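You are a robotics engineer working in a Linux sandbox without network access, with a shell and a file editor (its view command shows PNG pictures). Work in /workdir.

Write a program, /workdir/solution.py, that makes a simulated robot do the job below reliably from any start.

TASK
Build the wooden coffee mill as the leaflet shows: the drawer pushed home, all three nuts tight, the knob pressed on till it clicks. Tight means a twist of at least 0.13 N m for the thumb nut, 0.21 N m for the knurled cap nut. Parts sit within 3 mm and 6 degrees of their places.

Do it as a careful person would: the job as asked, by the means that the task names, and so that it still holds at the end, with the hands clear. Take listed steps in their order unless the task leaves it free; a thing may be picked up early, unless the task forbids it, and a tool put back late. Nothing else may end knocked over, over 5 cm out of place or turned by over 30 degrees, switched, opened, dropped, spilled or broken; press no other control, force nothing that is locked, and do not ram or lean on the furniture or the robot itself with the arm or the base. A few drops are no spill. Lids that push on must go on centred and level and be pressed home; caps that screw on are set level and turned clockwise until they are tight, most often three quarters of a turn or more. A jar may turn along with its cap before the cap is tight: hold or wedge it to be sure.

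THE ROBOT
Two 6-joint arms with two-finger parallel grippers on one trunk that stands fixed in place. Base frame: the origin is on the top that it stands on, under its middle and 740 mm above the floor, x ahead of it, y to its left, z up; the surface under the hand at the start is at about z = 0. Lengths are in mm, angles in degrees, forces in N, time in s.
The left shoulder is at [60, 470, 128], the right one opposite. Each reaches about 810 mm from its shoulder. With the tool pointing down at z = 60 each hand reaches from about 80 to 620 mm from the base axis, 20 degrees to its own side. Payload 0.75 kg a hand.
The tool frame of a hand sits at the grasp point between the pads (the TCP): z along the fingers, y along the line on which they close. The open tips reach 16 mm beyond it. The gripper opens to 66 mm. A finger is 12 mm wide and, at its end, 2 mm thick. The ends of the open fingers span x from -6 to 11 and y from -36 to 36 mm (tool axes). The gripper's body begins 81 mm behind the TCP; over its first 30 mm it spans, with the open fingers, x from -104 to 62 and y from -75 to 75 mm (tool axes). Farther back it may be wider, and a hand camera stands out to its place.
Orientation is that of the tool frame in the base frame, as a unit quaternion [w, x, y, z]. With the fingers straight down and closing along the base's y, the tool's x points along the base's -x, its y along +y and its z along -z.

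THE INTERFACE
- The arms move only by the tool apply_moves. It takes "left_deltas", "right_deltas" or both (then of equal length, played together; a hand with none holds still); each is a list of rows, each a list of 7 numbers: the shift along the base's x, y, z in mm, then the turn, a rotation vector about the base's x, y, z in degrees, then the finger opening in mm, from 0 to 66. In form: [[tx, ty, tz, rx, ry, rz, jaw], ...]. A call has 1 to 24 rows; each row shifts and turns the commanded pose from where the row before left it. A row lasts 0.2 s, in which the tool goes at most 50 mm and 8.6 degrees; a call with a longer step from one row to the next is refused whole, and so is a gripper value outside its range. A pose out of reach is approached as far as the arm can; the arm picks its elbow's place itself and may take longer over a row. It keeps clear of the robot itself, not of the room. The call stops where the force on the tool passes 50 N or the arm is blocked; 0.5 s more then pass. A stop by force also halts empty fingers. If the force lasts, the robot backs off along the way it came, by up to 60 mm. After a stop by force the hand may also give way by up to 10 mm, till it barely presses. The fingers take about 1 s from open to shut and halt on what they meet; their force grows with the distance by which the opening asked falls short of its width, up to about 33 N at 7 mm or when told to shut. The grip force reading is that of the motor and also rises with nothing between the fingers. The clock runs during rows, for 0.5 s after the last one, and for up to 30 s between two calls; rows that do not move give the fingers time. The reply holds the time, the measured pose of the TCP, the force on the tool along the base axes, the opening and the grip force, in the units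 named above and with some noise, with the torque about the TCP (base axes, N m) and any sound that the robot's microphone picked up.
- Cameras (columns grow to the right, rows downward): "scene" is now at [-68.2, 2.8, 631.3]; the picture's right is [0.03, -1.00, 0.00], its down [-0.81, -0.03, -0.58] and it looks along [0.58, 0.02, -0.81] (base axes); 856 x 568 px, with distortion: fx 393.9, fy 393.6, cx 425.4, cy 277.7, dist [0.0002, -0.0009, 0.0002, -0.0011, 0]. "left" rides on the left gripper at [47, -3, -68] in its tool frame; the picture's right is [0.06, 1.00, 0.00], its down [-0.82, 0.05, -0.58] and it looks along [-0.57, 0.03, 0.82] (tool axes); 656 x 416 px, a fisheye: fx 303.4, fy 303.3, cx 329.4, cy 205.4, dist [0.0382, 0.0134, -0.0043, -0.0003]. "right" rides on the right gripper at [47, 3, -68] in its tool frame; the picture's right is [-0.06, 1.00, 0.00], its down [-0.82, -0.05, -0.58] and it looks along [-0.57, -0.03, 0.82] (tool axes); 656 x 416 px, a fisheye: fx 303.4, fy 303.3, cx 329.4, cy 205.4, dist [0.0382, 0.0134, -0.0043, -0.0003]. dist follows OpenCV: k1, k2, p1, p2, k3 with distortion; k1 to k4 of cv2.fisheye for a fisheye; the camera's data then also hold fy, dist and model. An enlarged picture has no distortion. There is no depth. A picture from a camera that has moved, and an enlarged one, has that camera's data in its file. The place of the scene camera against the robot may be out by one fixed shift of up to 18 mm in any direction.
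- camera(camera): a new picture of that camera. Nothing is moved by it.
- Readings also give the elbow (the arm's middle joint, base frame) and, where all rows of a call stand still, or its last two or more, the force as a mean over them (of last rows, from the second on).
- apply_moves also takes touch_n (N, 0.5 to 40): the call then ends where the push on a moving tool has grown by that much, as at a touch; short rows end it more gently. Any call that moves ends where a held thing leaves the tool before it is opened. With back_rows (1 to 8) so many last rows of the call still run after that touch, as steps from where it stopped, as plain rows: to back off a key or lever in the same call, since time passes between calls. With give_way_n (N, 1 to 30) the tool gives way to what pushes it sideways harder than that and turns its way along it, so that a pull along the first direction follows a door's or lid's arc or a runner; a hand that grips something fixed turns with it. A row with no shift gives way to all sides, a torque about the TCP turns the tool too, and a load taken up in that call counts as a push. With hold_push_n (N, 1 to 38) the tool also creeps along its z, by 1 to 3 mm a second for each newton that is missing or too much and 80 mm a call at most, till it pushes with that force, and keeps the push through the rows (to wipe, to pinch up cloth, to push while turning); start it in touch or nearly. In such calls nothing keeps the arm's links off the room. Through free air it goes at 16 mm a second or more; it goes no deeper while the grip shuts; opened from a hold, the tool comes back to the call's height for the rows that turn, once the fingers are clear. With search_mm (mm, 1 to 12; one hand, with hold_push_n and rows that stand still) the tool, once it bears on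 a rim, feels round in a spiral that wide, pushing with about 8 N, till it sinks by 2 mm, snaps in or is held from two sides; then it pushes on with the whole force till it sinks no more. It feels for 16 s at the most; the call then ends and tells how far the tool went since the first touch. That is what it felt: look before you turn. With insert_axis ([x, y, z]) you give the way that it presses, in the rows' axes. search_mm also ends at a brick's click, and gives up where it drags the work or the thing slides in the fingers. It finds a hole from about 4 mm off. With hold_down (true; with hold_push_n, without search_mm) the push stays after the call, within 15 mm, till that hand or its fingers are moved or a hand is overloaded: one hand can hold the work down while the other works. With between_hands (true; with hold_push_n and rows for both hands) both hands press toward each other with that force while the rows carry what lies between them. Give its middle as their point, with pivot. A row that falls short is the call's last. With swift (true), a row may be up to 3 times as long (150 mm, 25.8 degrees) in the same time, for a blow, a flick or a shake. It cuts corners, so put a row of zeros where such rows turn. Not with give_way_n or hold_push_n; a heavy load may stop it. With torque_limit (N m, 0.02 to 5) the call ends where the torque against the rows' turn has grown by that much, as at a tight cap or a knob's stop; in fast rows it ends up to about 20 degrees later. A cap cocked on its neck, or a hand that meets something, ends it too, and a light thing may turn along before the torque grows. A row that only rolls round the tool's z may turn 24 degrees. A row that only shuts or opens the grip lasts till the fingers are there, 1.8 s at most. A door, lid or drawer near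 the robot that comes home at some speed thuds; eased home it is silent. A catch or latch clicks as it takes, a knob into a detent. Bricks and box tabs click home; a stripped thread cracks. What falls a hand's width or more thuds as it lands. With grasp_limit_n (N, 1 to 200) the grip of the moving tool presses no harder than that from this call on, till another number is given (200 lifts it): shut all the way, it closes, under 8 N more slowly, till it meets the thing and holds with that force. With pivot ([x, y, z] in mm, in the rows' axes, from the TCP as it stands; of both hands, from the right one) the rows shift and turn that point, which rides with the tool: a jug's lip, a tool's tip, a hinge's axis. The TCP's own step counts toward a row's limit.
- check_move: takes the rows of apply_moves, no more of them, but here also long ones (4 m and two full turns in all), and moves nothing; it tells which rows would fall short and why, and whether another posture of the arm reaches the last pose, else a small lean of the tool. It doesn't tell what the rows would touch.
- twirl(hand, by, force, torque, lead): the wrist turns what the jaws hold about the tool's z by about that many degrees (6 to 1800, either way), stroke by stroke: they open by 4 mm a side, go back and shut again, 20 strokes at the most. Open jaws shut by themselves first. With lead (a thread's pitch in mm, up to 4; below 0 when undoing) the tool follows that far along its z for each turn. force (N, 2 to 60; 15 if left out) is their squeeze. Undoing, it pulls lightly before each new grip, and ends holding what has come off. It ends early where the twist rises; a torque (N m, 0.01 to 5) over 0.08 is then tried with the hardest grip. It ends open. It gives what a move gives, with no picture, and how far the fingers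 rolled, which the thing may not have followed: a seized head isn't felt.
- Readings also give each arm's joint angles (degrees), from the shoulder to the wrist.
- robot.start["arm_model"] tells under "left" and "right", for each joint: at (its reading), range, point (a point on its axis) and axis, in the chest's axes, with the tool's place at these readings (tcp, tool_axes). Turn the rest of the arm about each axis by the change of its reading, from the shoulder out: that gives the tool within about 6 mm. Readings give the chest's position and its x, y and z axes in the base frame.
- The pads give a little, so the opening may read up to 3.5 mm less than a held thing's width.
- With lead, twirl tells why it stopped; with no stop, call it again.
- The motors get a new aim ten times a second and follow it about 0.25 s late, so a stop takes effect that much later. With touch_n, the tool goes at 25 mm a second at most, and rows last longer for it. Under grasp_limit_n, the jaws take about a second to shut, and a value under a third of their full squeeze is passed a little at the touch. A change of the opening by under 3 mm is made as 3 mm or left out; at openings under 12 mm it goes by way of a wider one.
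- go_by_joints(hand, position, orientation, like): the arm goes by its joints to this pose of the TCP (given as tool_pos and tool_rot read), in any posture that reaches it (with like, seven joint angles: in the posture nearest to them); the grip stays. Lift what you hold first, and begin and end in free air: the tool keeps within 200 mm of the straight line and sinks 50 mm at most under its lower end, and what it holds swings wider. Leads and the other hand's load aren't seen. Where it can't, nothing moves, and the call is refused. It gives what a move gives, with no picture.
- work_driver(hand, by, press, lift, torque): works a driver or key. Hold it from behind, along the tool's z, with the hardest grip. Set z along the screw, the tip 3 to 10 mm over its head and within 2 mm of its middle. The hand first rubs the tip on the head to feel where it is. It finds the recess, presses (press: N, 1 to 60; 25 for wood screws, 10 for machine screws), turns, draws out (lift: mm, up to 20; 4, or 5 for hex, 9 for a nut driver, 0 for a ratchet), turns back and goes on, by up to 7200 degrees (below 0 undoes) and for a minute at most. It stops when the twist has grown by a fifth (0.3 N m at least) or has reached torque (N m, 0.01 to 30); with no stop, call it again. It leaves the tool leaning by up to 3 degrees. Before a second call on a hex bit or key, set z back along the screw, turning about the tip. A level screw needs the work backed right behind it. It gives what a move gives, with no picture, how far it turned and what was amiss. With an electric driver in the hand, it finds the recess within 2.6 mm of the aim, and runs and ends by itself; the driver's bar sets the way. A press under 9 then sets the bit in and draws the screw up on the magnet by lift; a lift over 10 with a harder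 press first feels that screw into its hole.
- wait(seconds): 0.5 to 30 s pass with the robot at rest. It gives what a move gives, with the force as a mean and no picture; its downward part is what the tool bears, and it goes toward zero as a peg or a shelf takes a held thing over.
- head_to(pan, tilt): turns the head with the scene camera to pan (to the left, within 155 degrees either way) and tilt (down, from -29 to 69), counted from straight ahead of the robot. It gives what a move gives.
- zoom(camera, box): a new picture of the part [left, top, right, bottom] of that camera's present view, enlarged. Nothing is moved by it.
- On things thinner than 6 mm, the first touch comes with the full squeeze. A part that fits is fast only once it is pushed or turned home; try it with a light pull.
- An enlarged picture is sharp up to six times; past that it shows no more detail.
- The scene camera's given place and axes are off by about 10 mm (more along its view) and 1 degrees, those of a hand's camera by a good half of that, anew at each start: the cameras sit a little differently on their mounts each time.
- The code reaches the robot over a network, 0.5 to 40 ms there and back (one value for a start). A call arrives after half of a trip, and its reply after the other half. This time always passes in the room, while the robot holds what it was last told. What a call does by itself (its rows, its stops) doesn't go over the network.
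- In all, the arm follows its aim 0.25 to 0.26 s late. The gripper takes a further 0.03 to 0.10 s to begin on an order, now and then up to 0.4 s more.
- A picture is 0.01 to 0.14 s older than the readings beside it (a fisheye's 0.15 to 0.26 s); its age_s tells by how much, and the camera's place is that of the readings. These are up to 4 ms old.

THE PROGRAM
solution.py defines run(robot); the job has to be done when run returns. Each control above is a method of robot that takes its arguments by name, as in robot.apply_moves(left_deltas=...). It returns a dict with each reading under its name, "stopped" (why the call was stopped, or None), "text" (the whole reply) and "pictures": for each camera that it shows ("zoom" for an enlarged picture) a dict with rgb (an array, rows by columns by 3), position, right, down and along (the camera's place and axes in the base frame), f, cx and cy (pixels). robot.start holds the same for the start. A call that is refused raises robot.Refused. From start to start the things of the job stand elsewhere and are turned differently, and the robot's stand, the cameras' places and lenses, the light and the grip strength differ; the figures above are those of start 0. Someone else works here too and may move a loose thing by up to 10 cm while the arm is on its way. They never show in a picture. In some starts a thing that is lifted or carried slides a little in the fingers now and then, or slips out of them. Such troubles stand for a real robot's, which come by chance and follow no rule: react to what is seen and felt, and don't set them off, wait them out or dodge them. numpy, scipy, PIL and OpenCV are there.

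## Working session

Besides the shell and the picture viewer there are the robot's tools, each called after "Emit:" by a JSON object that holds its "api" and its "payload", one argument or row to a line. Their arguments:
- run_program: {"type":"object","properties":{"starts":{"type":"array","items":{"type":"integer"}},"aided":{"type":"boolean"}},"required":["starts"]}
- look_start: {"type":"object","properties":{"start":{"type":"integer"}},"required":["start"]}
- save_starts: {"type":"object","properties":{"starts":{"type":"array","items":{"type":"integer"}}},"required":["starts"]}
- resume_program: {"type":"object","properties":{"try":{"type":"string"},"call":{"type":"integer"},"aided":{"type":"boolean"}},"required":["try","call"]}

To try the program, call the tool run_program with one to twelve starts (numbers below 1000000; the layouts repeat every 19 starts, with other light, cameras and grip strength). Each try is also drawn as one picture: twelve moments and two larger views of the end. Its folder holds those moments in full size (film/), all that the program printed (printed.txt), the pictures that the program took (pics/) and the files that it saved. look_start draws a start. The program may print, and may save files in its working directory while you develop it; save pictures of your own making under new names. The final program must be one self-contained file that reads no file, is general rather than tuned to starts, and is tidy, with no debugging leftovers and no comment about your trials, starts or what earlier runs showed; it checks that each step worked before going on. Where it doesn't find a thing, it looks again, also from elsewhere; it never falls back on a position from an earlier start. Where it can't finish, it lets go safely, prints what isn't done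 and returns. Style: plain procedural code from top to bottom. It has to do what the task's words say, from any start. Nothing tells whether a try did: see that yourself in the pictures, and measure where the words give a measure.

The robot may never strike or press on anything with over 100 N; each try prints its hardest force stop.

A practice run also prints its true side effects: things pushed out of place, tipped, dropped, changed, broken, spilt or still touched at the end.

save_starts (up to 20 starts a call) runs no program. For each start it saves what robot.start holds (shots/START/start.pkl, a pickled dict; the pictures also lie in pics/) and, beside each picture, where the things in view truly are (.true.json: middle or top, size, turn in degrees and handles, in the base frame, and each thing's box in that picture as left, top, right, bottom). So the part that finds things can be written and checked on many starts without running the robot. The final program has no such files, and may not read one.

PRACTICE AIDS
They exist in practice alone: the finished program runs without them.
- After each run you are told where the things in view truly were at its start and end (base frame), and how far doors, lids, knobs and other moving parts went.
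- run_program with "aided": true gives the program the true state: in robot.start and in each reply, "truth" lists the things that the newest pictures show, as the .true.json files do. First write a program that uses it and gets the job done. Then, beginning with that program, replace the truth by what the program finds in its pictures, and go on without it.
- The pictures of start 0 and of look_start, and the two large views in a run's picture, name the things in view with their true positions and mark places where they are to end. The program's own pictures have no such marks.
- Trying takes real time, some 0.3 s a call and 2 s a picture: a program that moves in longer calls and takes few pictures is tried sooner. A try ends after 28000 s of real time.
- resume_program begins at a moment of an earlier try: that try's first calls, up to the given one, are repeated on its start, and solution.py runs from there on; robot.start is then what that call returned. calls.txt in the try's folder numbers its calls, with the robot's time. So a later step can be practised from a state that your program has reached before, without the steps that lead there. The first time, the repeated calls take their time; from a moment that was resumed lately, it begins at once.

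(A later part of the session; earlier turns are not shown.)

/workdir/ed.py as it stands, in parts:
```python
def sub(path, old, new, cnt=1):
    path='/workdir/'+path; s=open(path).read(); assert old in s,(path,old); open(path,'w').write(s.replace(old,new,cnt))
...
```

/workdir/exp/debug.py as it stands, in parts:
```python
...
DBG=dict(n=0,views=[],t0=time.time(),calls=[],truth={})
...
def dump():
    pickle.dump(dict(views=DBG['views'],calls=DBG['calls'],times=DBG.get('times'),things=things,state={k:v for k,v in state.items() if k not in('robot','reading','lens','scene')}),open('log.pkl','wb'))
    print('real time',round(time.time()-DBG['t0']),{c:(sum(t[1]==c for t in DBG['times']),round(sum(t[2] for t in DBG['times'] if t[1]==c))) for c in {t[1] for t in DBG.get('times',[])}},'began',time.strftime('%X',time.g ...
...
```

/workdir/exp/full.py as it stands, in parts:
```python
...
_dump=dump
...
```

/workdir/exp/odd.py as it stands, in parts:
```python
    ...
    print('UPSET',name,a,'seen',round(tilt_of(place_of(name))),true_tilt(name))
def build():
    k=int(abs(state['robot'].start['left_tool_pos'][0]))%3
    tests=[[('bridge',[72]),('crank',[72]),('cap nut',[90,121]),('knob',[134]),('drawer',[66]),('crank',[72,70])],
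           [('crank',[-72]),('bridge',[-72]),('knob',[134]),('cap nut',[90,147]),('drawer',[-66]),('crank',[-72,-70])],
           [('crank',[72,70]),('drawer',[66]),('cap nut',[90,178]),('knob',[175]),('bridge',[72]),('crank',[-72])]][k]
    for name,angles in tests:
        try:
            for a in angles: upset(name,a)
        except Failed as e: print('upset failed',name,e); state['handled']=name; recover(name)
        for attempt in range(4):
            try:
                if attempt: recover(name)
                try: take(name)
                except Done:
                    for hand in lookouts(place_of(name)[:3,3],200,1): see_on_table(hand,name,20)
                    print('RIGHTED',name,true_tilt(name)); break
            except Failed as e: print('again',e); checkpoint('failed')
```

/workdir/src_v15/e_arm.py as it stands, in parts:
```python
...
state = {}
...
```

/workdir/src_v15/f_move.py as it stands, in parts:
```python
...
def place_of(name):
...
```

```bash
cd /workdir && python3 - <<'P'
from ed import *
sub('exp/odd.py',"def build():\n","def build():\n    state['work place']=place_of('case')\n")
open('exp/odd.py','a').write("    DBG.pop('rel',None)\ndef dump(): _dump()\n")
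P
./build.sh exp/debug.py exp/full.py exp/odd.py && python3 chk.py; cp -r src src_v16; cat src/h_plan.py; sed -n 1,175p src/j_seat.py
```

```text
2781 solution.py
unused ['finger_solids', 'finger_screen', 'Image', 'begin', 'restore', 'again']
# ---------------------------------------------------------------- choosing grips

ROUND = np.arange(0, 360, 15)
PITCHES = (0, -15, 15, -30, 30, 45)
LYING = tuple(side * pitch for pitch in (40, 50, 60, 75, 90, 105, 120) for side in (-1, 1))
UPENDED = tuple(side * pitch for pitch in (130, 140, 150, 175) for side in (-1, 1))


def grips(width, spots, turns, pitches, cost=0.0, pad=2.0):
    """Tool poses in a part's frame. A spot is x, y, the height of the fingertips' lowest corner, and a yaw."""
    return [(flat(0, 0, 0, turn) @ pointing((x, y, low + 5 * np.abs(heading(pitch)).sum()), yaw, pitch)
             @ pose((-pad, 0, 5 - TIP[2])), width, cost)
            for x, y, low, yaw in spots for turn in turns for pitch in pitches]


def fallen(axis, angles, width, point, low):
    """Grips at a point of a long part, for when it has rolled over about its length by one of these angles."""
    return [(pose(point, angle * axis) @ T, width, cost) for angle in angles
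            for T, _, cost in grips(width, [(0, 0, low, bearing(axis))], (0, 180), PITCHES)]


LENGTHWISE = {'drawer': Y, 'bridge': X, 'crank': X}
GRIPS = {
    'case': [grip for yaw in (0, -12, 12, -20, 20)
             for grip in grips(53.8, [(0, 0, 86, yaw)], (0, 180), (-40, -30, -15, 30, 38, 45), abs(yaw) / 12)],
    'drawer': grips(56, [(0, 14, 12, 90)], [0], PITCHES + (8, 22, 38)) + grips(56, [(0, 36, 12, 90)], [0], PITCHES, 1.0)
    + grips(56, [(0, 36, 12, -90), (0, 70, 12, -90), (0, 70, 12, 90)], [0], PITCHES, 2.0)
    + fallen(Y, (90, -90), 36.2, (0, 36, 18.1), 17),
    'shaft': grips(12, [(0, 0, 72, 0)], ROUND, PITCHES + LYING),
    'ring': grips(45.9, [(0, 0, 9.5, 0)], ROUND, PITCHES + LYING)
    + grips(45.9, [(0, 0, 3, yaw) for yaw in range(45, 136, 15)], (0, 180), UPENDED),
    'hopper': grips(3.2, [(0, -37.2, 37, 0), (0, 37.2, 37, 0)], ROUND, PITCHES + (-50, -40, 38, 55))
    + grips(3.4, [(0, -29.1, 0, 0), (0, 29.1, 0, 0)], ROUND, UPENDED),
    'bridge': grips(25.9, [(0, 0, 2, 0)], (0, 180), PITCHES)
    + grips(25.9, [(0, 0, 2, yaw) for yaw in (-30, -15, 15, 30)], (0, 180), PITCHES, 0.5)
    + fallen(X, (90, -90), 9.7, (22, 0, 4.9), -1) + fallen(X, (90, -90), 9.7, (-22, 0, 4.9), -1),
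    'thumb nut': grips(22.3, [(0, 0, 2.5, 0)], ROUND, PITCHES + LYING, pad=0),
    'collar': grips(20.8, [(0, 0, 2.5, 0)], ROUND, PITCHES + LYING),
    'wheel': grips(35, [(0, 0, 2, 0)], ROUND, PITCHES) + grips(35, [(0, 0, -0.5, 0)], ROUND, LYING, 1.0),
    'crank': grips(11.7, [(22, 0, 2, 0), (22, 0, 2, 180)], [0], PITCHES)
    + grips(21.9, [(0, 0, 2.5, yaw) for yaw in (-40, -20, 20, 40, 140, 160, 200, 220)], [0], PITCHES, 3.0)
    + fallen(X, (90, -90), 8.4, (36, 0, 4.7), -1) + fallen(X, [180], 11.7, (36, 0, 4.7), -3),
    'cap nut': grips(23.5, [(0, 0, 2.5, 0)], ROUND, PITCHES + LYING, pad=0)
    + grips(23.5, [(0, 0, 0, 0)], ROUND, UPENDED, pad=0),
    'knob': grips(29.6, [(0, 0, 22, 0)], ROUND, PITCHES + LYING + UPENDED),
}
PERIOD = {'case': 360, 'drawer': 360, 'crank': 360, 'ring': 180, 'bridge': 180, 'shaft': 60}  # the rest are round
LEVEL = 0.14  # how much the line on which the fingers close may slope
HOVER = 60.0  # how far back from a grip the hand first looks


def wide_for(width):
    return min(66.0, width + 14)


def loose_for(width):
    return min(66.0, width + 8)


def strain(hand, poses):
    """How awkward each pose is for the arm; without limit where it is out of reach."""
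    q = angles_for(hand, poses)
    pitch = np.degrees(np.arccos(np.clip(-poses[..., 2, 2], -1, 1)))
    cost = ((np.maximum(48 - q[..., 2], 0) / 12) ** 2 + (pitch / 28) ** 2 + (q[..., 5] / 140) ** 4
            + (np.maximum(30 - q[..., 4], 0) / 10) ** 2)
    return np.where(within_reach(q), cost, np.inf)


def effort(hand, ways, opening, strangers, familiars, nearest):
    """The cost of each way, which is a row of tool poses: its strain, and how near it comes to things.

    The fingers are meant to come close to the familiars, but not nearer than the nearest.
    """
    cost = strain(hand, ways).max(1)
    good = np.flatnonzero(np.isfinite(cost))
    if len(good):
        poses = ways[good].reshape(-1, 4, 4)
        _, first, again = np.unique(np.round(poses.reshape(-1, 16), 1) + 0.0, True, True, axis=0)
        poses = poses[first]
        room = np.minimum.reduce([clearance(hand_solids(opening), poses, strangers + ROBOT, 16.0),
                                  (clearance(pair(FINGERS, opening), poses, familiars, 5.0) - nearest + 1) * 4,
                                  clearance(PALM, poses, familiars, 16.0), clearance(PALM, poses, ROBOT, 32.0) - 16,
                                  forearm_room(hand, poses, strangers + familiars + ROBOT, 16.0)])
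        room = room[again.ravel()].reshape(len(good), -1).min(1)
        cost[good] += np.where(room > 4, (np.maximum(16 - room, 0) / 5) ** 2, np.inf)
    return cost


def mill_effort(hand, ways, opening, *but):
    """The cost of each way to a place at the mill or on the table."""
    mill = [name for name in things if name == 'case' or 'seat' in things[name]]
    rest = [name for name in things if name not in mill]
    return effort(hand, ways, opening, solids_around(*mill, *but), solids_around(*rest, *but) + TABLE, 1.0)


def poor_sight(hand, poses, point):
    """The cost of having this point far from the middle of the camera's view."""
    seen = unit(carry(inv(poses @ state['mount'][hand]), [point])[:, 0])
    return beyond(np.degrees(np.arccos(seen[:, 2])), 35, 60)


def pick_costs(hand, name, at, suits):
    """For each grip, the cost of taking the thing from this place. Grips that have been tried in vain cost more."""
    tools, widths, costs = map(np.array, zip(*GRIPS[things[name]['kind']]))
    costs[[not suits(tool) for tool in tools]] = np.inf
    tools = at @ tools
    ways = np.stack([tools @ pose(-back * Z) for back in np.linspace(0, HOVER, 4)], 1)
    costs[(np.abs(tools[:, 2, 1]) > LEVEL) | (tools[:, 2, 2] > -0.6)] = np.inf
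    for tried in state['tried'].get((hand, name), []):
        costs += 3 * np.exp(-4 * ((tools - tried)[:, :3, :3] ** 2).sum((1, 2)))
    for width in set(widths):
        which = (widths == width) & np.isfinite(costs)
        costs[which] += effort(hand, ways[which], wide_for(width), solids_around(name),
                               placed(shape_of(name), at) + TABLE, -1.0)
    return costs


def turned_ways(name, at):
    return np.array([at @ flat(0, 0, 0, turn) for turn in range(0, 360, PERIOD.get(things[name]['kind'], 15))])


def best_grip(name, at, goals, backs, suits=lambda grip: True, watched=None):
    """The cheapest way to bring a thing from a place to one of the goals: its cost, hand, grip, width and goal.

    backs are the steps from the goal through which it comes in; the camera is to see the watched point from the last.
    """
    kind = things[name]['kind']
    tools, widths, _ = map(np.array, zip(*GRIPS[kind]))
    plans = [(np.inf,)]
    for hand in HANDS:
        costs = pick_costs(hand, name, at, suits)
        for width in set(widths):
            which = np.flatnonzero((widths == width) & np.isfinite(costs))
            ways = np.array(backs) @ (goals[None] @ tools[which, None]).reshape(-1, 1, 4, 4)
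            total = np.where(np.abs(ways[:, 0, 2, 1]) > (0.8 if kind in LENGTHWISE else LEVEL), np.inf, 0)
            total[total == 0] = mill_effort(hand, ways[total == 0], loose_for(width), name)
            if watched is not None:
                total += poor_sight(hand, ways[:, -1], watched)
            total = total.reshape(len(which), len(goals)) + costs[which, None]
            if len(which):
                i, j = np.unravel_index(total.argmin(), total.shape)
                plans.append((total[i, j], hand, tools[which[i]], width, goals[j]))
    return min(plans, key=lambda plan: plan[0])
# ---------------------------------------------------------------- putting parts into the mill
# Each part's guide, its seat in the guide's frame, and the heights over the seat from which the hand looks.

CRANK_YAW = 60.0
HALF_IN = 42.0  # how far out the drawer still is when the fingers have to let go of it
DRAWER_WAY = ((HALF_IN, 0), (70, 0), (102, 0), (112, 22))  # how far out and how high it is as it comes in
SEATS = {
    'drawer': ('case', flat(0, -56, 12), ()),
    'shaft': ('case', flat(0, 0, 81, CRANK_YAW), (32, 14)),
    'ring': ('case', flat(0, 0, 88), (114, 18)),
    'hopper': ('case', flat(0, 0, 80), (122, 34)),
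    'bridge': ('case', flat(0, 0, 136), (68, 39)),
    'thumb nut 1': ('case', flat(POSTS[0], 0, 146), (36, 17)),
    'thumb nut 2': ('case', flat(POSTS[1], 0, 146), (36, 17)),
    'collar': ('shaft', flat(0, 0, 65), (62,)),
    'wheel': ('shaft', flat(0, 0, 78), (52,)),
    'crank': ('shaft', flat(0, 0, 88), (46, 29)),
    'cap nut': ('shaft', flat(0, 0, 101.2), (36, 17)),
    'knob': ('crank', flat(CRANK_ARM, 0, 9), (42, 23)),
}


def seat_of(name):
    guide, seat, _ = SEATS[name]
    return place_of(guide) @ seat


def in_case(at):
    return inv(place_of('case')) @ at


def mill_solids():
    """The case with the large parts that sit in it, in its own frame, and everything else that may hide them."""
    names = [name for name in ('drawer', 'hopper', 'bridge') if name in state['done']]
    solids = SHAPES['case'] + [body for name in names for body in placed(shape_of(name), things[name]['seat'])]
    return solids, all_but('case', *names)


def all_but(*names):
    return [body for name in things if name not in names and not missing([name])
            for body in placed(shape_of(name), place_of(name))]


def fit_mill(view, within, turn):
    """Where the case is in a picture, if it has been shifted and turned by so much at most, and how sure that is."""
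    case = place_of('case')
    poses = spun(flat(*case[:2, 3], 0, yaw_of(case)), sorted(range(-turn, turn + 1, 7), key=abs))
    solids, others = mill_solids()
    return fit_near(solids, poses, view, within, (30, 30, 2, 0.4, 0.4, 10), others)


def see_mill(views, within=8):
    """Corrects the belief of where the case stands."""
    solids, others = mill_solids()
    fits = [fit_near(solids, [place_of('case')], views[0], within, (8, 8, 2, 0.4, 0.4, 4), others)]
    if fits[0][1] < ENOUGH:
        fits.append(fit_mill(views[0], 40, 42))
    at, share = refine(solids, surest(fits)[0], views, (2, 2, 2, 0.4, 0.4, 1), others, (0.8, 0.5, 0.4))
    if share < 0.12:
        raise Failed('the case is not where it was')
    note_place('case', at=at)


def find_mill():
    """Finds the case again, where it may have been shifted and turned."""
    point = carry(place_of('case'), 70 * Z)
    for hand in (nearer_hand(point), other(nearer_hand(point))):
        for _ in lookouts(point, 250, 4, (15, 0, 30), hand):
            view = hand_view(hand)
            at, share = surest([fit_mill(view, 35, 42), fit_mill(view, 120, 84)])
            if share > ENOUGH:
                return note_place('case', at=at)
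    raise Failed('the case is nowhere to be seen')


def see_seated(name, view, spread=(1, 1, 0.2, 0.5, 0.5, 6), within=2.0, yaws=(0,)):
    at, share = fit_near(shape_of(name), spun(place_of(name), yaws), view, within, spread, all_but(name))
    if share > 0.12:
        note_place(name, seat=in_case(at))
    return share


def sight(hand, name):
    """Looks at the held part and at where it is to go."""
    guide = SEATS[name][0]
    points = dots_of(name)
    if guide != 'case':
        points = np.vstack([points, carry(seat_of(name), [[0, 0, -10], [0, 0, 20]])])
    close = hand_view(hand, points, 10)
    if not see_in_hand(hand, name, close, 3):
        raise Failed(f'the {name} does not sit in the fingers as it should')
    if guide != 'crank':
        see_mill([hand_view(hand), close])
    elif see_seated(guide, close, (2, 2, 2, 0.5, 0.5, 6), 6.0, (0, -3, 3)) < FAIR:
        raise Failed('the crank is not where it was')
    if guide == 'shaft':
        see_seated(guide, close)


def lower_onto(hand, name, planned, heights, lowest=0.0):
    """Lines the held part up over its seat, with a look from each of these heights, and lowers it."""
    def aim(height):
        return lifted(tool_for(name, alike(name, seat_of(name), planned)), height)

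    if size(gap(tool_now(hand), aim(heights[0]))) > 12:
        travel(hand, aim(heights[0] + 3))
    for height in heights:
        creep(hand, aim(height), -Z, 4.0, 25.0, 12.0)
        sight(hand, name)
    creep(hand, aim(heights[-1] - 3), -Z, 2.0)
    settle(hand, aim(heights[-1] - 3))
    creep(hand, aim(lowest), -Z, longest=6.0)


def height_of(name):
    """How high a part is over its seat."""
    return carry(inv(seat_of(name)), place_of(name)[:3, 3])[2]


def drawer_at(out, height=0.0):
    return seat_of('drawer') @ pose((0, -out, height))


def plan_for(name, at):
    """The best way to bring a part from this place into the mill."""
    if name == 'drawer':
        goal = drawer_at(HALF_IN)
        return best_grip(name, at, goal[None], [drawer_at(*step) @ inv(goal) for step in DRAWER_WAY],
                         lambda grip: grip[1, 0] < 0)
    return best_grip(name, at, turned_ways(name, seat_of(name)), lifts(*np.linspace(3, SEATS[name][2][0] + 6, 4)),
                     lambda grip: 'nut' not in name or grip[2, 2] < -0.999, carry(place_of('case'), 110 * Z))


def ways_to_rest(name, spot):
    """Sets of poses in which to let go of a part at a spot. One that isn't upright may drop the last degrees."""
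    kind, tilt = things[name]['kind'], tilt_of(place_of(name))

    def tipped(yaws, tilts):
        return on_spot(kind, [T for yaw in yaws for a in tilts for T in spun(flat(0, 0, 0, yaw) @ pose(turn=a * Y), ROUND)], spot)

    if tilt < 45:
        return [turned_ways(name, on_spot(kind, [flat(0, 0, 0, yaw_of(place_of(name)) + turn)], spot)[0])
                for turn in range(0, PERIOD.get(kind, 1), 60)]
    if kind in LENGTHWISE:
        return [on_spot(kind, [flat(0, 0, 0, yaw) @ place_of(name) @ pose(turn=lean * LENGTHWISE[kind]) for yaw in ROUND], spot)
                for lean in (-47, 47)]
    return ([tipped(ROUND, [0] if kind == 'shaft' else [0, 14])]
            + [tipped([yaw - 15, yaw + 15], [tilt] if tilt < 110 else [90, 102]) for yaw in range(0, 360, 60)])


def plan_relay(name, onward):
    """The best way to set a part down elsewhere. onward gives the cost of going on from a place."""
    at = place_of(name)
    spots, tight = free_spots(name)
    far = from_shoulders(spots)
    giver = from_shoulders(at[:3, 3]).argmin()
    plans = [(np.inf,)]
    for taker in np.argsort(from_shoulders(seat_of(name)[:3, 3] if name == 'drawer' else state['work place'][:3, 3])):
        costs = (tight + np.linalg.norm(spots - at[:3, 3], axis=1) / 400 + beyond(far[giver], 480, 645)
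                 + beyond(far[taker], 470, 555) + beyond(-far.min(0), -260, -180))
        for _ in range(3):
            spot = spots[costs.argmin()]
            if costs.min() >= min(plan[0] for plan in plans) - 2:
                break
            for goals in ways_to_rest(name, spot):
                cost, *plan = best_grip(name, at, goals, lifts(3, 30, 60))
                if cost + costs.min() < min(plan[0] for plan in plans):
                    plans.append((cost + costs.min() + onward(come_to_rest(name, plan[-1])), *plan))
            costs[np.linalg.norm(spots - spot, axis=1) < 60] = np.inf
    return min(plans, key=lambda plan: plan[0])


def relay(name, hand, grip, width, goal):
    set_down(hand, name, pick(hand, name, grip, width, goal))
```

Emit:
{"api": "run_program", "payload": {
  "starts": [0,1,2,4,13,17],
  "aided": true
}}

```text
start 0: the program ran to its end; ended at 264 s after 143 calls; force stops 0; side effects: none; picture: runs/043_start0/film.png
truly, at the start (base frame, mm): mill case middle [362.0, -84.0, 78.0], turned 114.0 degrees; burr shaft middle [281.0, 112.0, 56.0], turned 138.0 degrees; ring burr middle [194.0, 269.0, 9.0], turned 91.0 degrees; mill hopper middle [511.0, 220.0, 25.0], turned -118.0 degrees; bearing bridge middle [380.0, 194.0, 5.0], turned 107.0 degrees; nylon collar middle [343.0, -357.0, 6.0], turned -111.0 degrees; notched wheel middle [197.0, 53.0, 4.0], turned 173.0 degrees; mill crank middle [176.0, -228.0, 12.0], turned 77.0 degrees; mill drawer middle [504.0, -402.0, 20.0], turned -108.0 degrees; thumb nut middle [388.0, 295.0, 6.0], turned 55.0 degrees; thumb nut middle [515.0, -85.0, 6.0], turned -132.0 degrees; knurled cap nut middle [487.0, -142.0, 9.0], turned 137.0 degrees; crank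 knob middle [272.0, 50.0, 14.0], turned 156.0 degrees; shaft block middle [452.0, 61.0, 8.0], turned -92.0 degrees; leaflet middle [660.0, -91.0, 132.0], turned -93.0 degrees
truly, at the end (base frame, mm): mill case middle [362.0, -84.0, 78.0], turned 114.0 degrees; burr shaft middle [349.0, 134.0, 10.0], turned 104.0 degrees; ring burr middle [194.0, 269.0, 9.0], turned 91.0 degrees; mill hopper middle [511.0, 220.0, 25.0], turned -118.0 degrees; bearing bridge middle [66.0, 180.0, 5.0], turned 94.0 degrees; nylon collar middle [343.0, -357.0, 6.0], turned -111.0 degrees; notched wheel middle [197.0, 53.0, 4.0], turned 173.0 degrees; mill crank middle [176.0, -228.0, 12.0], turned 77.0 degrees; mill drawer middle [504.0, -402.0, 20.0], turned -108.0 degrees; thumb nut middle [388.0, 295.0, 6.0], turned 55.0 degrees; thumb nut middle [515.0, -85.0, 6.0], turned -132.0 degrees; knurled cap nut middle [487.0, -142.0, 9.0], turned 137.0 degrees; crank knob middle [272.0, 50.0, 14.0], turned 156.0 degrees
[80] survey off: ['leaflet 11', 'drawer 8', 'hopper 7', 'collar 7', 'thumb nut 1 6', 'thumb nut 2 7', 'block 6'] case [-1.14 -4.42 -0.78] 273 s
[99] upset failed bridge the left arm finds no way
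[114] again no grip brings the bridge into the mill
[142] Stopped: 'int' object is not subscriptable. Not done: drawer, shaft, ring, hopper, bridge, thumb nut 1, thumb nut 2, collar, wheel, crank, cap nut, knob
[143] real time 419 {'go_by_joints': (3, 2), 'apply_moves': (57, 161), 'camera': (19, 24), 'head_to': (7, 9), 'zoom': (57, 98)} began 00:26:36

start 1: the program ran to its end; ended at 170 s after 94 calls; force stops 0; side effects: none; picture: runs/043_start1/film.png
truly, at the start (base frame, mm): mill case middle [301.0, -37.0, 73.0], turned -100.0 degrees; burr shaft middle [83.0, 108.0, 50.0], turned -167.0 degrees; ring burr middle [338.0, 248.0, 4.0], turned 170.0 degrees; mill hopper middle [478.0, 229.0, 20.0], turned -78.0 degrees; bearing bridge middle [165.0, -2.0, 0.0], turned 139.0 degrees; nylon collar middle [317.0, 94.0, 1.0], turned -74.0 degrees; notched wheel middle [156.0, -95.0, -1.0], turned 166.0 degrees; mill crank middle [259.0, -141.0, 7.0], turned -177.0 degrees; mill drawer middle [349.0, -273.0, 15.0], turned 1.0 degrees; thumb nut middle [574.0, 317.0, 1.0], turned -109.0 degrees; thumb nut middle [140.0, 198.0, 1.0], turned -82.0 degrees; knurled cap nut middle [134.0, -271.0, 4.0], turned 64.0 degrees; crank knob middle [212.0, -409.0, 9.0], turned 32.0 degrees; leaflet middle [544.0, -204.0, 127.0], turned -95.0 degrees; shaft block middle [423.0, 77.0, 3.0], turned -100.0 degrees
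truly, at the end (base frame, mm): mill case middle [301.0, -37.0, 73.0], turned -100.0 degrees; burr shaft middle [83.0, 108.0, 50.0], turned -167.0 degrees; ring burr middle [338.0, 248.0, 4.0], turned 170.0 degrees; mill hopper middle [478.0, 229.0, 20.0], turned -78.0 degrees; bearing bridge middle [-36.0, -119.0, 0.0], turned 41.0 degrees; nylon collar middle [317.0, 94.0, 1.0], turned -74.0 degrees; notched wheel middle [156.0, -95.0, -1.0], turned 166.0 degrees; mill crank middle [259.0, -141.0, 7.0], turned -177.0 degrees; mill drawer middle [349.0, -273.0, 15.0], turned 1.0 degrees; thumb nut middle [574.0, 317.0, 1.0], turned -109.0 degrees; thumb nut middle [140.0, 198.0, 1.0], turned -82.0 degrees; knurled cap nut middle [134.0, -271.0, 4.0], turned 64.0 degrees; crank knob middle [212.0, -409.0, 9.0], turned 32.0 degrees; leaflet middle [544.0, -204.0, 127.0], turned -95.0 degrees
[68] survey off: ['leaflet 8'] case [ 0.15  0.4  -0.24] 234 s
[86] upset failed bridge the right arm finds no way
[94] Stopped: 'int' object is not subscriptable. Not done: drawer, shaft, ring, hopper, bridge, thumb nut 1, thumb nut 2, collar, wheel, crank, cap nut, knob
[94] real time 290 {'zoom': (41, 71), 'camera': (7, 9), 'head_to': (5, 8), 'go_by_joints': (3, 2), 'apply_moves': (38, 116)} began 00:26:29

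start 2: the program ran to its end; ended at 214 s after 124 calls; force stops 0; side effects: none; picture: runs/043_start2/film.png
truly, at the start (base frame, mm): mill case middle [353.0, 4.0, 73.0], turned -104.0 degrees; burr shaft middle [165.0, 131.0, 50.0], turned -166.0 degrees; ring burr middle [410.0, 223.0, 4.0], turned 71.0 degrees; mill hopper middle [357.0, 414.0, 20.0], turned 90.0 degrees; bearing bridge middle [154.0, -39.0, 0.0], turned 97.0 degrees; nylon collar middle [210.0, 58.0, 1.0], turned -100.0 degrees; notched wheel middle [513.0, 77.0, -1.0], turned -146.0 degrees; mill crank middle [339.0, -300.0, 7.0], turned 158.0 degrees; mill drawer middle [103.0, -203.0, 15.0], turned -112.0 degrees; thumb nut middle [534.0, 230.0, 1.0], turned 40.0 degrees; thumb nut middle [348.0, 243.0, 1.0], turned -163.0 degrees; knurled cap nut middle [534.0, -91.0, 4.0], turned -149.0 degrees; crank knob middle [231.0, -362.0, 9.0], turned -105.0 degrees; shaft block middle [431.0, 149.0, 3.0], turned -88.0 degrees; leaflet middle [671.0, 9.0, 127.0], turned -89.0 degrees
truly, at the end (base frame, mm): mill case middle [353.0, 4.0, 73.0], turned -104.0 degrees; burr shaft middle [165.0, 131.0, 50.0], turned -166.0 degrees; ring burr middle [410.0, 223.0, 4.0], turned 71.0 degrees; mill hopper middle [357.0, 414.0, 20.0], turned 90.0 degrees; bearing bridge middle [154.0, -39.0, 0.0], turned 97.0 degrees; nylon collar middle [210.0, 58.0, 1.0], turned -100.0 degrees; notched wheel middle [513.0, 77.0, -1.0], turned -146.0 degrees; mill crank middle [473.0, -448.0, 7.0], turned -168.0 degrees; mill drawer middle [103.0, -203.0, 15.0], turned -112.0 degrees; thumb nut middle [534.0, 230.0, 1.0], turned 40.0 degrees; thumb nut middle [348.0, 243.0, 1.0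], turned -163.0 degrees; knurled cap nut middle [534.0, -91.0, 4.0], turned -149.0 degrees; crank knob middle [231.0, -362.0, 9.0], turned -105.0 degrees; shaft block middle [431.0, 149.0, 3.0], turned -88.0 degrees
[80] survey off: ['leaflet 6'] case [-0.63  0.69  0.42] 283 s
[103] UPSET crank 72 seen 0 [(0, [459.0, -388.0, 7.0])]
[124] UPSET crank 70 seen 0 [(0, [473.0, -448.0, 7.0])]
[124] Stopped: 'int' object is not subscriptable. Not done: drawer, shaft, ring, hopper, bridge, thumb nut 1, thumb nut 2, collar, wheel, crank, cap nut, knob
[124] real time 359 {'camera': (9, 12), 'zoom': (50, 94), 'apply_moves': (55, 146), 'head_to': (6, 8), 'go_by_joints': (4, 3)} began 00:25:44

start 4: the program ran to its end; ended at 162 s after 93 calls; force stops 0; side effects: none; picture: runs/043_start4/film.png
truly, at the start (base frame, mm): mill case middle [283.0, 98.0, 70.0], turned -109.0 degrees; burr shaft middle [378.0, -143.0, 48.0], turned 95.0 degrees; ring burr middle [350.0, 287.0, 2.0], turned -151.0 degrees; mill hopper middle [502.0, 252.0, 17.0], turned 163.0 degrees; bearing bridge middle [88.0, 93.0, -3.0], turned -30.0 degrees; nylon collar middle [143.0, -343.0, -1.0], turned -37.0 degrees; notched wheel middle [94.0, -219.0, -3.0], turned -13.0 degrees; mill crank middle [316.0, -104.0, 5.0], turned 66.0 degrees; mill drawer middle [459.0, -283.0, 12.0], turned 57.0 degrees; thumb nut middle [512.0, 99.0, -1.0], turned -123.0 degrees; thumb nut middle [267.0, 303.0, -1.0], turned 131.0 degrees; knurled cap nut middle [330.0, -296.0, 2.0], turned -113.0 degrees; crank knob middle [156.0, -136.0, 6.0], turned 92.0 degrees; shaft block middle [443.0, 166.0, 0.0], turned -97.0 degrees; leaflet middle [657.0, 39.0, 125.0], turned -97.0 degrees
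truly, at the end (base frame, mm): mill case middle [283.0, 98.0, 70.0], turned -109.0 degrees; burr shaft middle [378.0, -143.0, 48.0], turned 95.0 degrees; ring burr middle [350.0, 287.0, 2.0], turned -151.0 degrees; mill hopper middle [502.0, 252.0, 17.0], turned 163.0 degrees; bearing bridge middle [88.0, 93.0, -3.0], turned -30.0 degrees; nylon collar middle [143.0, -343.0, -1.0], turned -37.0 degrees; notched wheel middle [94.0, -219.0, -3.0], turned -13.0 degrees; mill crank middle [353.0, -386.0, 5.0], turned 127.0 degrees; mill drawer middle [459.0, -283.0, 12.0], turned 57.0 degrees; thumb nut middle [512.0, 99.0, -1.0], turned -123.0 degrees; thumb nut middle [267.0, 303.0, -1.0], turned 131.0 degrees; knurled cap nut middle [330.0, -296.0, 2.0], turned -113.0 degrees; crank knob middle [156.0, -136.0, 6.0], turned 92.0 degrees; shaft block middle [443.0, 166.0, 0.0], turned -97.0 degrees
[70] survey off: ['drawer 7'] case [ 2.55 -1.19  0.25] 247 s
[93] UPSET crank -72 seen 0 [(0, [353.0, -386.0, 5.0])]
[93] Stopped: 'int' object is not subscriptable. Not done: drawer, shaft, ring, hopper, bridge, thumb nut 1, thumb nut 2, collar, wheel, crank, cap nut, knob
[93] real time 294 {'go_by_joints': (3, 3), 'apply_moves': (36, 107), 'head_to': (5, 9), 'camera': (6, 9), 'zoom': (43, 86)} began 00:25:41

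start 13: the program ran to its end; ended at 232 s after 134 calls; force stops 0; side effects: none; picture: runs/043_start13/film.png
truly, at the start (base frame, mm): mill case middle [351.0, -136.0, 72.0], turned -98.0 degrees; burr shaft middle [157.0, -209.0, 49.0], turned -136.0 degrees; ring burr middle [479.0, -179.0, 3.0], turned 106.0 degrees; mill hopper middle [458.0, 65.0, 19.0], turned -11.0 degrees; bearing bridge middle [168.0, -1.0, -1.0], turned -20.0 degrees; nylon collar middle [364.0, -37.0, 0.0], turned 113.0 degrees; notched wheel middle [219.0, -76.0, -2.0], turned -93.0 degrees; mill crank middle [330.0, -311.0, 6.0], turned -166.0 degrees; mill drawer middle [253.0, -463.0, 14.0], turned 54.0 degrees; thumb nut middle [254.0, 112.0, 0.0], turned -112.0 degrees; thumb nut middle [267.0, 49.0, 0.0], turned 172.0 degrees; knurled cap nut middle [427.0, -359.0, 3.0], turned 146.0 degrees; crank knob middle [488.0, -98.0, 8.0], turned 33.0 degrees; shaft block middle [436.0, -17.0, 2.0], turned -96.0 degrees; leaflet middle [651.0, -95.0, 126.0], turned -101.0 degrees
truly, at the end (base frame, mm): mill case middle [351.0, -136.0, 72.0], turned -98.0 degrees; burr shaft middle [157.0, -209.0, 49.0], turned -136.0 degrees; ring burr middle [479.0, -179.0, 3.0], turned 106.0 degrees; mill hopper middle [458.0, 65.0, 19.0], turned -11.0 degrees; bearing bridge middle [168.0, -1.0, -1.0], turned -20.0 degrees; nylon collar middle [364.0, -37.0, 0.0], turned 113.0 degrees; notched wheel middle [219.0, -76.0, -2.0], turned -93.0 degrees; mill crank middle [317.0, -343.0, 6.0], turned 24.0 degrees; mill drawer middle [253.0, -463.0, 14.0], turned 54.0 degrees; thumb nut middle [254.0, 112.0, 0.0], turned -112.0 degrees; thumb nut middle [267.0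, 49.0, 0.0], turned 172.0 degrees; knurled cap nut middle [427.0, -359.0, 3.0], turned 146.0 degrees; crank knob middle [488.0, -98.0, 8.0], turned 33.0 degrees
[91] survey off: ['leaflet 10', 'cap nut 6'] case [-4.27  0.65 -0.35] 300 s
[112] UPSET crank -72 seen 90 [(90, [310.0, -366.0, 4.0])]
[133] Stopped: 'int' object is not subscriptable. Not done: drawer, shaft, ring, hopper, bridge, thumb nut 1, thumb nut 2, collar, wheel, crank, cap nut, knob
[134] real time 375 {'zoom': (48, 90), 'apply_moves': (53, 133), 'head_to': (13, 37), 'camera': (15, 20), 'go_by_joints': (5, 4)} began 00:25:45

start 17: the program ran to its end; ended at 179 s after 96 calls; force stops 0; side effects: mill crank is still touched; picture: runs/043_start17/film.png
truly, at the start (base frame, mm): mill case middle [345.0, -25.0, 76.0], turned 62.0 degrees; burr shaft middle [172.0, 90.0, 54.0], turned 42.0 degrees; ring burr middle [279.0, 339.0, 8.0], turned 73.0 degrees; mill hopper middle [401.0, 260.0, 23.0], turned -106.0 degrees; bearing bridge middle [216.0, 202.0, 3.0], turned -14.0 degrees; nylon collar middle [469.0, -267.0, 5.0], turned -15.0 degrees; notched wheel middle [209.0, -154.0, 3.0], turned 166.0 degrees; mill crank middle [166.0, -30.0, 11.0], turned 94.0 degrees; mill drawer middle [232.0, -324.0, 18.0], turned 54.0 degrees; thumb nut middle [343.0, 168.0, 5.0], turned 81.0 degrees; thumb nut middle [564.0, 324.0, 5.0], turned 154.0 degrees; knurled cap nut middle [447.0, -166.0, 8.0], turned -48.0 degrees; crank knob middle [390.0, -170.0, 12.0], turned 95.0 degrees; shaft block middle [426.0, 153.0, 6.0], turned 90.0 degrees; leaflet middle [632.0, -92.0, 131.0], turned -85.0 degrees
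truly, at the end (base frame, mm): mill case middle [360.0, -25.0, 76.0], turned 70.0 degrees; burr shaft middle [172.0, 90.0, 54.0], turned 42.0 degrees; ring burr middle [279.0, 339.0, 8.0], turned 73.0 degrees; mill hopper middle [401.0, 260.0, 23.0], turned -106.0 degrees; bearing bridge middle [216.0, 202.0, 3.0], turned -14.0 degrees; nylon collar middle [469.0, -267.0, 5.0], turned -15.0 degrees; notched wheel middle [209.0, -154.0, 3.0], turned 166.0 degrees; mill crank middle [207.0, -34.0, 85.0], turned 138.0 degrees; mill drawer middle [232.0, -324.0, 18.0], turned 54.0 degrees; thumb nut middle [343.0, 168.0, 5.0], turned 81.0 degrees; thumb nut middle [564.0, 324.0, 5.0], turned 154.0 degrees; knurled cap nut middle [447.0, -166.0, 8.0], turned -48.0 degrees; crank knob middle [390.0, -170.0, 12.0], turned 95.0 degrees; shaft block middle [426.0, 153.0, 6.0], turned 90.0 degrees; leaflet middle [632.0, -92.0, 131.0], turned -85.0 degrees
[72] survey off: ['leaflet 7'] case [ 1.89  0.84 -0.1 ] 266 s
[92] upset failed crank the left arm finds no way
[95] Stopped: the left arm finds no way. Not done: drawer, shaft, ring, hopper, bridge, thumb nut 1, thumb nut 2, collar, wheel, crank, cap nut, knob
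[96] The left hand is not clear: the left arm finds no way.
[96] real time 317 {'zoom': (42, 85), 'go_by_joints': (3, 2), 'camera': (5, 7), 'apply_moves': (42, 126), 'head_to': (4, 8)} began 00:25:28
```

```bash
cd /workdir && sed -n 175,215p src/j_seat.py; cat src/f_move.py; python3 lg.py 43_17 72 96 | cut -c1-200 | tail -40
```

```text
def fingertips(point, pitches):
    """Poses with the shut fingertips at this point."""
    return np.array([pointing(point, yaw, pitch) @ pose(-TIP) for yaw in ROUND for pitch in pitches])


def plan_shove(name, shift):
    """The best way to push a part over the table by this shift: its cost, the hand, where it begins, and the shift."""
    at, dots, steps = place_of(name), dots_of(name), np.array([pose(share * shift) for share in np.linspace(0, 1, 5)])
    middle = (dots.min(0) + dots.max(0)) / 2 * [1, 1, 0]
    room = clearance(shape_of(name), steps @ at, solids_around(name) + ROBOT, 60.0)
    if room.min() < min(room[0] - 1, 5) or np.linalg.norm(table_spots(0) - middle - shift, axis=1).min() > 15:
        return np.inf,
    onward = min(pick_costs(hand, name, steps[-1] @ at, lambda grip: True).min() for hand in HANDS) - room[-1] / 10
    poses = fingertips(middle + 4 * Z - 110 * unit(shift), PITCHES)
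    for _ in range(6):
        poses[:, :3, 3] += (clearance(pair(FINGERS, 0), poses, placed(shape_of(name), at), 60.0) - 6)[:, None] * unit(shift)
    ways = np.hstack([poses[:, None] @ [pose(-HOVER * Z), pose(-HOVER / 2 * Z)], steps @ poses[:, None]])
    costs = np.array([mill_effort(hand, ways, 0.0, name) for hand in HANDS]) + np.abs(poses[:, :3, 0] @ unit(shift))
    i, j = np.unravel_index(costs.argmin(), costs.shape)
    return costs[i, j] + onward, HANDS[i], poses[j], shift


def shove_clear(name):
    """Pushes a part that is too hemmed in for any grip into the open, with the shut fingertips."""
    cost, *plan = min((plan_shove(name, length * heading(side)) for side in ROUND[::2] for length in (45, 80)),
                      key=lambda plan: plan[0])
    say('SHOVE', name, cost, plan[:1], plan[2:])
    if cost < np.inf:
        hand, T, shift = plan
        park(other(hand))
        state['jaw'][hand], state['handled'] = 0, name
        travel(hand, T @ pose(-HOVER * Z))
        if creep(hand, T, T[:3, 2], 2.0) < 5:
            short = creep(hand, pose(shift) @ T, unit(shift), 3.0, 8.0)
            note_place(name, at=pose(shift - (short + 6) * unit(shift)) @ place_of(name))
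        back_off(hand, 50)


def take(name):
# ---------------------------------------------------------------- where things are, and moving among them
# things[name] has its kind and one of: at (on the table), seat (in the case's frame), held (the hand, and the pose in
# its tool's frame), near (the point where it got lost).

things = {}
TABLE = [box(-1000, 1000, -1000, 1000, -200, 0, spacing=500)]
ROBOT = [body for y in (-470, 470) for body in (
    prism(polygon([108], 8, 22.5), 0, 24, flat(60, y, 0), spacing=6), box(-140, 0, y - 50, y + 50, 0, 75, spacing=8),
    lathe([(0, 0), (64, 0), (64, 165), (0, 165)], flat(60, y, 0), spacing=8))]
ROBOT += [lathe([(0, 0), (54, 0), (54, 8), (49, 8), (49, 50), (42, 75), (0, 75)], spacing=6),
          lathe([(0, 0), *[(25, z) for z in range(0, 621, 20)], (0, 620)], pose((0, 0, 40), (0, -19, 0)), spacing=8)]


class Failed(Exception):
    """A step could not be done."""


def place_of(name):
    thing = things[name]
    if 'seat' in thing:
        return things['case']['at'] @ thing['seat']
    if 'held' in thing:
        return tool_now(thing['held'][0]) @ thing['held'][1]
    return thing.get('at')


def note_place(name, **where):
    things[name] = dict(kind=things[name]['kind'], **where)


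def note_lost(name):
    note_place(name, near=place_of(name)[:3, 3])


def shape_of(name):
    return SHAPES[things[name]['kind']]


def solids_around(*but):
    """Everything that stands on the table or sits in the mill."""
    return [body for name, thing in things.items() if name not in but and ('at' in thing or 'seat' in thing)
            for body in placed(shape_of(name), place_of(name))]


def held_by(hand):
    return next((name for name, thing in things.items() if thing.get('held', [None])[0] == hand), None)


def opening_of(hand):
    return max(reading(hand, 'finger_gap'), state['jaw'][hand])


def other(hand):
    return HANDS[1 - HANDS.index(hand)]


def missing(names):
    return [name for name in names if place_of(name) is None]


def obstacles(hand):
    """What the hand has to keep clear of. A part that isn't found yet may stand anywhere on the table."""
    level = 100 if missing(['shaft']) else 40 if missing(SEATS) else 0
    return (solids_around() + ROBOT + placed(TABLE, pose(level * Z))
            + placed(hand_solids(opening_of(other(hand))), tool_now(other(hand))))


def forearm_room(hand, poses, others, enough):
    """How far the forearm stays from the others, for each pose of the tool."""
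    angles, wrists = angles_for(hand, poses), poses @ pose(-state['links'][2] * Z)
    wrists[:, :3, :3] = euler('ZY', (angles[:, 0], angles[:, 1] + angles[:, 2]))
    return clearance(FOREARM, wrists, others, enough)


def raised(hand, angles, height, radius=np.inf):
    """The same pose at least this high, drawn in toward the shoulder as far as that needs, and to within the radius."""
    T = tool_at(hand, angles)
    T[2, 3] = max(T[2, 3], height)
    inward = unit((state['shoulder'][hand] - T[:3, 3]) * [1, 1, 0])
    T[:3, 3] += max(stretch(angles) - radius, 0) * inward
    while angles_for(hand, T)[2] < min(angles[2], 35) - 1:
        T[:3, 3] += 5 * inward
    found = angles_for(hand, T)
    found[5] = angles[5] + wrap(found[5] - angles[5])
    return np.clip(found, np.minimum(LOWEST, angles), np.maximum(HIGHEST, angles))


def route(hand, goal):
    """Joint angles from here to the goal: the lowest way up, across and down that keeps clear of everything."""
    start, name = angles_now(hand), held_by(hand)
    moving = hand_solids(opening_of(hand)) + (placed(shape_of(name), things[name]['held'][1]) if name else [])
    others, ways = obstacles(hand), []
    lowest = min(tool_at(hand, angles)[2, 3] for angles in (start, goal))
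    for radius, height in itertools.product((np.inf, 320, 240), (0, *np.arange(lowest + 20, 400, 30))):
        way = [start, raised(hand, start, height), raised(hand, start, height, radius),
               raised(hand, goal, height, radius), raised(hand, goal, height), goal]
        way = way[:1] + [b for a, b in zip(way, way[1:]) if size(b - a) > 0.01 or b is goal]
        samples = np.vstack([np.linspace(a, b, int(np.abs(b - a).max() / 2.5) + 2) for a, b in zip(way, way[1:])])
        poses = tool_at(hand, samples)
        room = np.minimum(clearance(moving, poses, others, 35.0), forearm_room(hand, poses, others, 35.0))
        need = 30.0
        for end in (0, -1):
            need = np.minimum(need, room[end] - 2 + 0.2 * np.linalg.norm(poses[:, :3, 3] - poses[end, :3, 3], axis=1))
        if (room >= need).all():
            return way
        if (room > np.minimum(need - 5, 3)).all():
            ways.append(((room - need).min(), way))
    if not ways:
        raise Failed(f'the {hand} arm finds no way')
    return max(ways, key=lambda entry: entry[0])[1]


def travel(hand, T):
    """Takes the tool through free air to about this pose."""
    for _ in range(3):
        way = route(hand, angles_for(hand, T))
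        reply = follow(hand, way, 30.0 if held_by(hand) else 42.0, keep=0.6)
        miss = gap(tool_now(hand), T)
        if not reply['stopped'] and size(miss[:3]) < 25 and size(miss[3:]) < 8:
            return
    raise Failed(f'the {hand} arm does not get through')


def glide(hand, T, step=15.0):
    """Moves the tool to this pose on a straight line, by so many mm a row."""
    start = tool_now(hand)
    move = gap(start, T)
    count = int(max(size(move[:3]) / step, size(move[3:]) / 5)) + 1
    way = angles_for(hand, np.array([nudge(start, move * k / count) for k in range(count + 1)]))
    way[:, 5] = np.clip(np.unwrap(way[:, 5], period=360), LOWEST[5] - 4, HIGHEST[5] + 4)
    return follow(hand, way)


def settle(hand, T, direction=Z, within=0.7, tries=5):
    """Corrects the tool's pose until it lies on the line through T that has this direction."""
    for _ in range(tries):
        miss = gap(tool_now(hand), T)
        along = miss[:3] @ direction
        if size(miss[:3] - along * direction) < within and abs(along) < 2.5 and size(miss[3:]) < 1:
            break
        glide(hand, pose(-np.clip(along, -1.5, 1.5) * direction) @ T, 5.0)


def creep(hand, T, direction, within=1.0, longest=12.0, give=7.0):
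    """Closes in on T along the direction in ever shorter steps, and keeps to the line meanwhile.

    The arm is a spring: where it is held up by so many mm, it eases off again. Returns how far it is short.
    """
    def short():
        return (T[:3, 3] - tool_now(hand)[:3, 3]) @ direction

    lag = 0.0
    for _ in range(40):
        before = short()
        if before < within:
            break
        step = min(longest, max(0.7 * before, min(before, 3.0), lag / 2))
        stopped = glide(hand, pose((step - before) * direction) @ T, max(step / 3, 1.5))['stopped']
        lag = max(0.0, lag + step - before + short())
        if stopped or lag > give and before - short() < 0.3 * step or -direction @ reading(hand, 'ft_force') > 32:
            relax(hand)
            break
    return short()


def rise(hand, height, direction=Z):
    """Moves the tool straight away by at least this much."""
    goal = pose((height + 3) * direction) @ tool_now(hand)
    for _ in range(4):
        if (goal[:3, 3] - tool_now(hand)[:3, 3]) @ direction > 6:
            glide(hand, goal, 8.0)


def back_off(hand, length):
    rise(hand, length, -tool_now(hand)[:3, 2])


def set_jaw(hand, opening, **options):
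    state['jaw'][hand] = float(np.clip(opening, 0, 66))
    return play(hand, [STILL] * 3, **options)


def park(hand):
    T = pointing(state['shoulder'][hand] * [1, 1, 0] + [260, 0, 230], 0, 10)
    if size(gap(tool_now(hand), T)[:3]) > 40:
        travel(hand, T)
[72] fit cap nut share 0.26 moved [.3 .4 .7 -0 -0 -6.8] 1.4s
[72] fit cap nut share 0.08 moved [-6.6 -.7 2.8 -.1 .1 24] 1.6s
[72] fit cap nut share 0.18 moved [-2.1 -1.9 -2.1 -.1 -.4 -6.9] 0.4s
[72] fit cap nut share 0.09 moved [-11.8 -5.9 -.8 -0 0 -130] 0.7s
[72] fit cap nut share 0.08 moved [-9.2 -2 .6 .1 .1 159] 1.0s
[72] FIT_AT right cap nut [448 -166] 0.26 [448 -166 .7] 0
[72] PRINT survey off: ['leaflet 7'] case [1.9 .8 -.1] 266 s
[72] CHECKPOINT surveyed resume at 70 135.2
[73] move right 11 cmd [-106 -282 103] got [-100 -272 105] at [323 -470 230] F [7.3 1.4 4.3] gap 66.0
[74] move left 21 cmd [-148 -516 -151] got [-153 -519 -155] at [168 -49 76] F [-.2 -2.6 4.9] gap 26.0
[75] fit crank share 0.47 moved [.4 -1 .8 0 -.2 -0] 0.2s
[76] move left 4 cmd [2.4 -.8 -35] got [1 -.5 -35] at [169 -49 41] F [-.6 -1.6 4.9] gap 26.0
[77] fit crank share 0.48 moved [-.2 -.1 .4 -.2 -.3 -0] 0.4s
[78] move left 5 cmd [-.1 -.2 -12] got [.3 -.3 -12.1] at [170 -49 29] F [.3 -2.4 4.1] gap 26.0
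[79] move left 5 cmd [-.1 .2 -7.2] got [1.5 1.4 -8.4] at [171 -48 21] F [1.5 -3.5 3.2] gap 26.0
[80] move left 3 cmd [-1.6 -5.2 2.1] got [-1.7 -2.6 1.1] at [170 -51 22] F [-2.8 14.5 .6] gap 26.0
[81] move left 4 cmd [1.1 5.7 -7] got [-.5 2.2 -4.4] at [169 -48 17.3] F [-1.1 4.5 3.9] gap 26.0
[82] move left 3 cmd [0 0 0] got [-2.4 -.2 -.1] at [167 -49 17.2] F [-.9 -.3 3.9] gap 11.2 {'grasp_limit_n': 200}
[83] move left 5 cmd [1 -4.8 49] got [3.7 1.3 28] at [170 -47 45] F [1 -2.6 -8] gap 11.1
[84] fit crank share 0.55 moved [-3.1 -.2 0 .2 .1 -.3] 0.3s
[85] move left 21 cmd [-58 -105 16.4] got [-59 -109 31] at [111 -157 76] F [.1 -.5 3.1] gap 11.1
[86] move left 5 cmd [-2.9 -.9 -12.1] got [-1.3 .2 -11.4] at [110 -156 65] F [.9 -.1 2.8] gap 11.1
[87] move left 5 cmd [3.1 -3.3 -1.9] got [1.4 -1.9 -5.5] at [111 -158 59] F [-5.8 12.1 2.4] gap 11.1
[88] move left 4 cmd [-3 2.8 -7.2] got [-.9 1.1 -3.6] at [110 -157 56] F [-1.2 1.6 2.7] gap 11.1
[89] move left 3 cmd [-.8 .8 -4.8] got [-1.2 1.2 -4] at [109 -156 52] F [0 1.1 2.6] gap 11.1
[91] move left 3 cmd [0 0 0] got [0 .1 0] at [109 -156 51] F [-.5 2.2 .8] gap 21.3
[92] move left 7 cmd [27 32 17.8] got [28 31 9.1] at [137 -125 60] F [5.1 -13.8 -9.3] gap 21.3
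[92] PRINT upset failed crank the left arm finds no way
[93] move left 8 cmd [33 38 14.7] got [21 36 16.1] at [158 -89 76] F [3 -12.9 -7.7] gap 21.3
[94] move left 3 cmd [13.8 .9 1.6] got [.8 1 .1] at [159 -88 76] F [-.2 -9.5 -9] gap 21.3
[95] move left 3 cmd [12.4 .4 2.4] got [10.4 -0 4] at [169 -88 80] F [-1.8 -5.8 -7.6] gap 21.3
[95] PRINT Stopped: the left arm finds no way. Not done: drawer, shaft, ring, hopper, bridge, thumb nut 1, thumb nut 2, collar, wheel, crank, cap nut, knob
[96] move left 8 cmd [30 42 13.1] got [58 43 16.8] at [227 -45 97] F [7 -10.5 -8] gap 21.3
[96] PRINT The left hand is not clear: the left arm finds no way.
[96] CHECKPOINT resume at 96 179.4
[96] PRINT real time 317 {'zoom': (42, 85), 'go_by_joints': (3, 2), 'camera': (5, 7), 'apply_moves': (42, 126), 'head_to': (4, 8)} began 00:25:28
```

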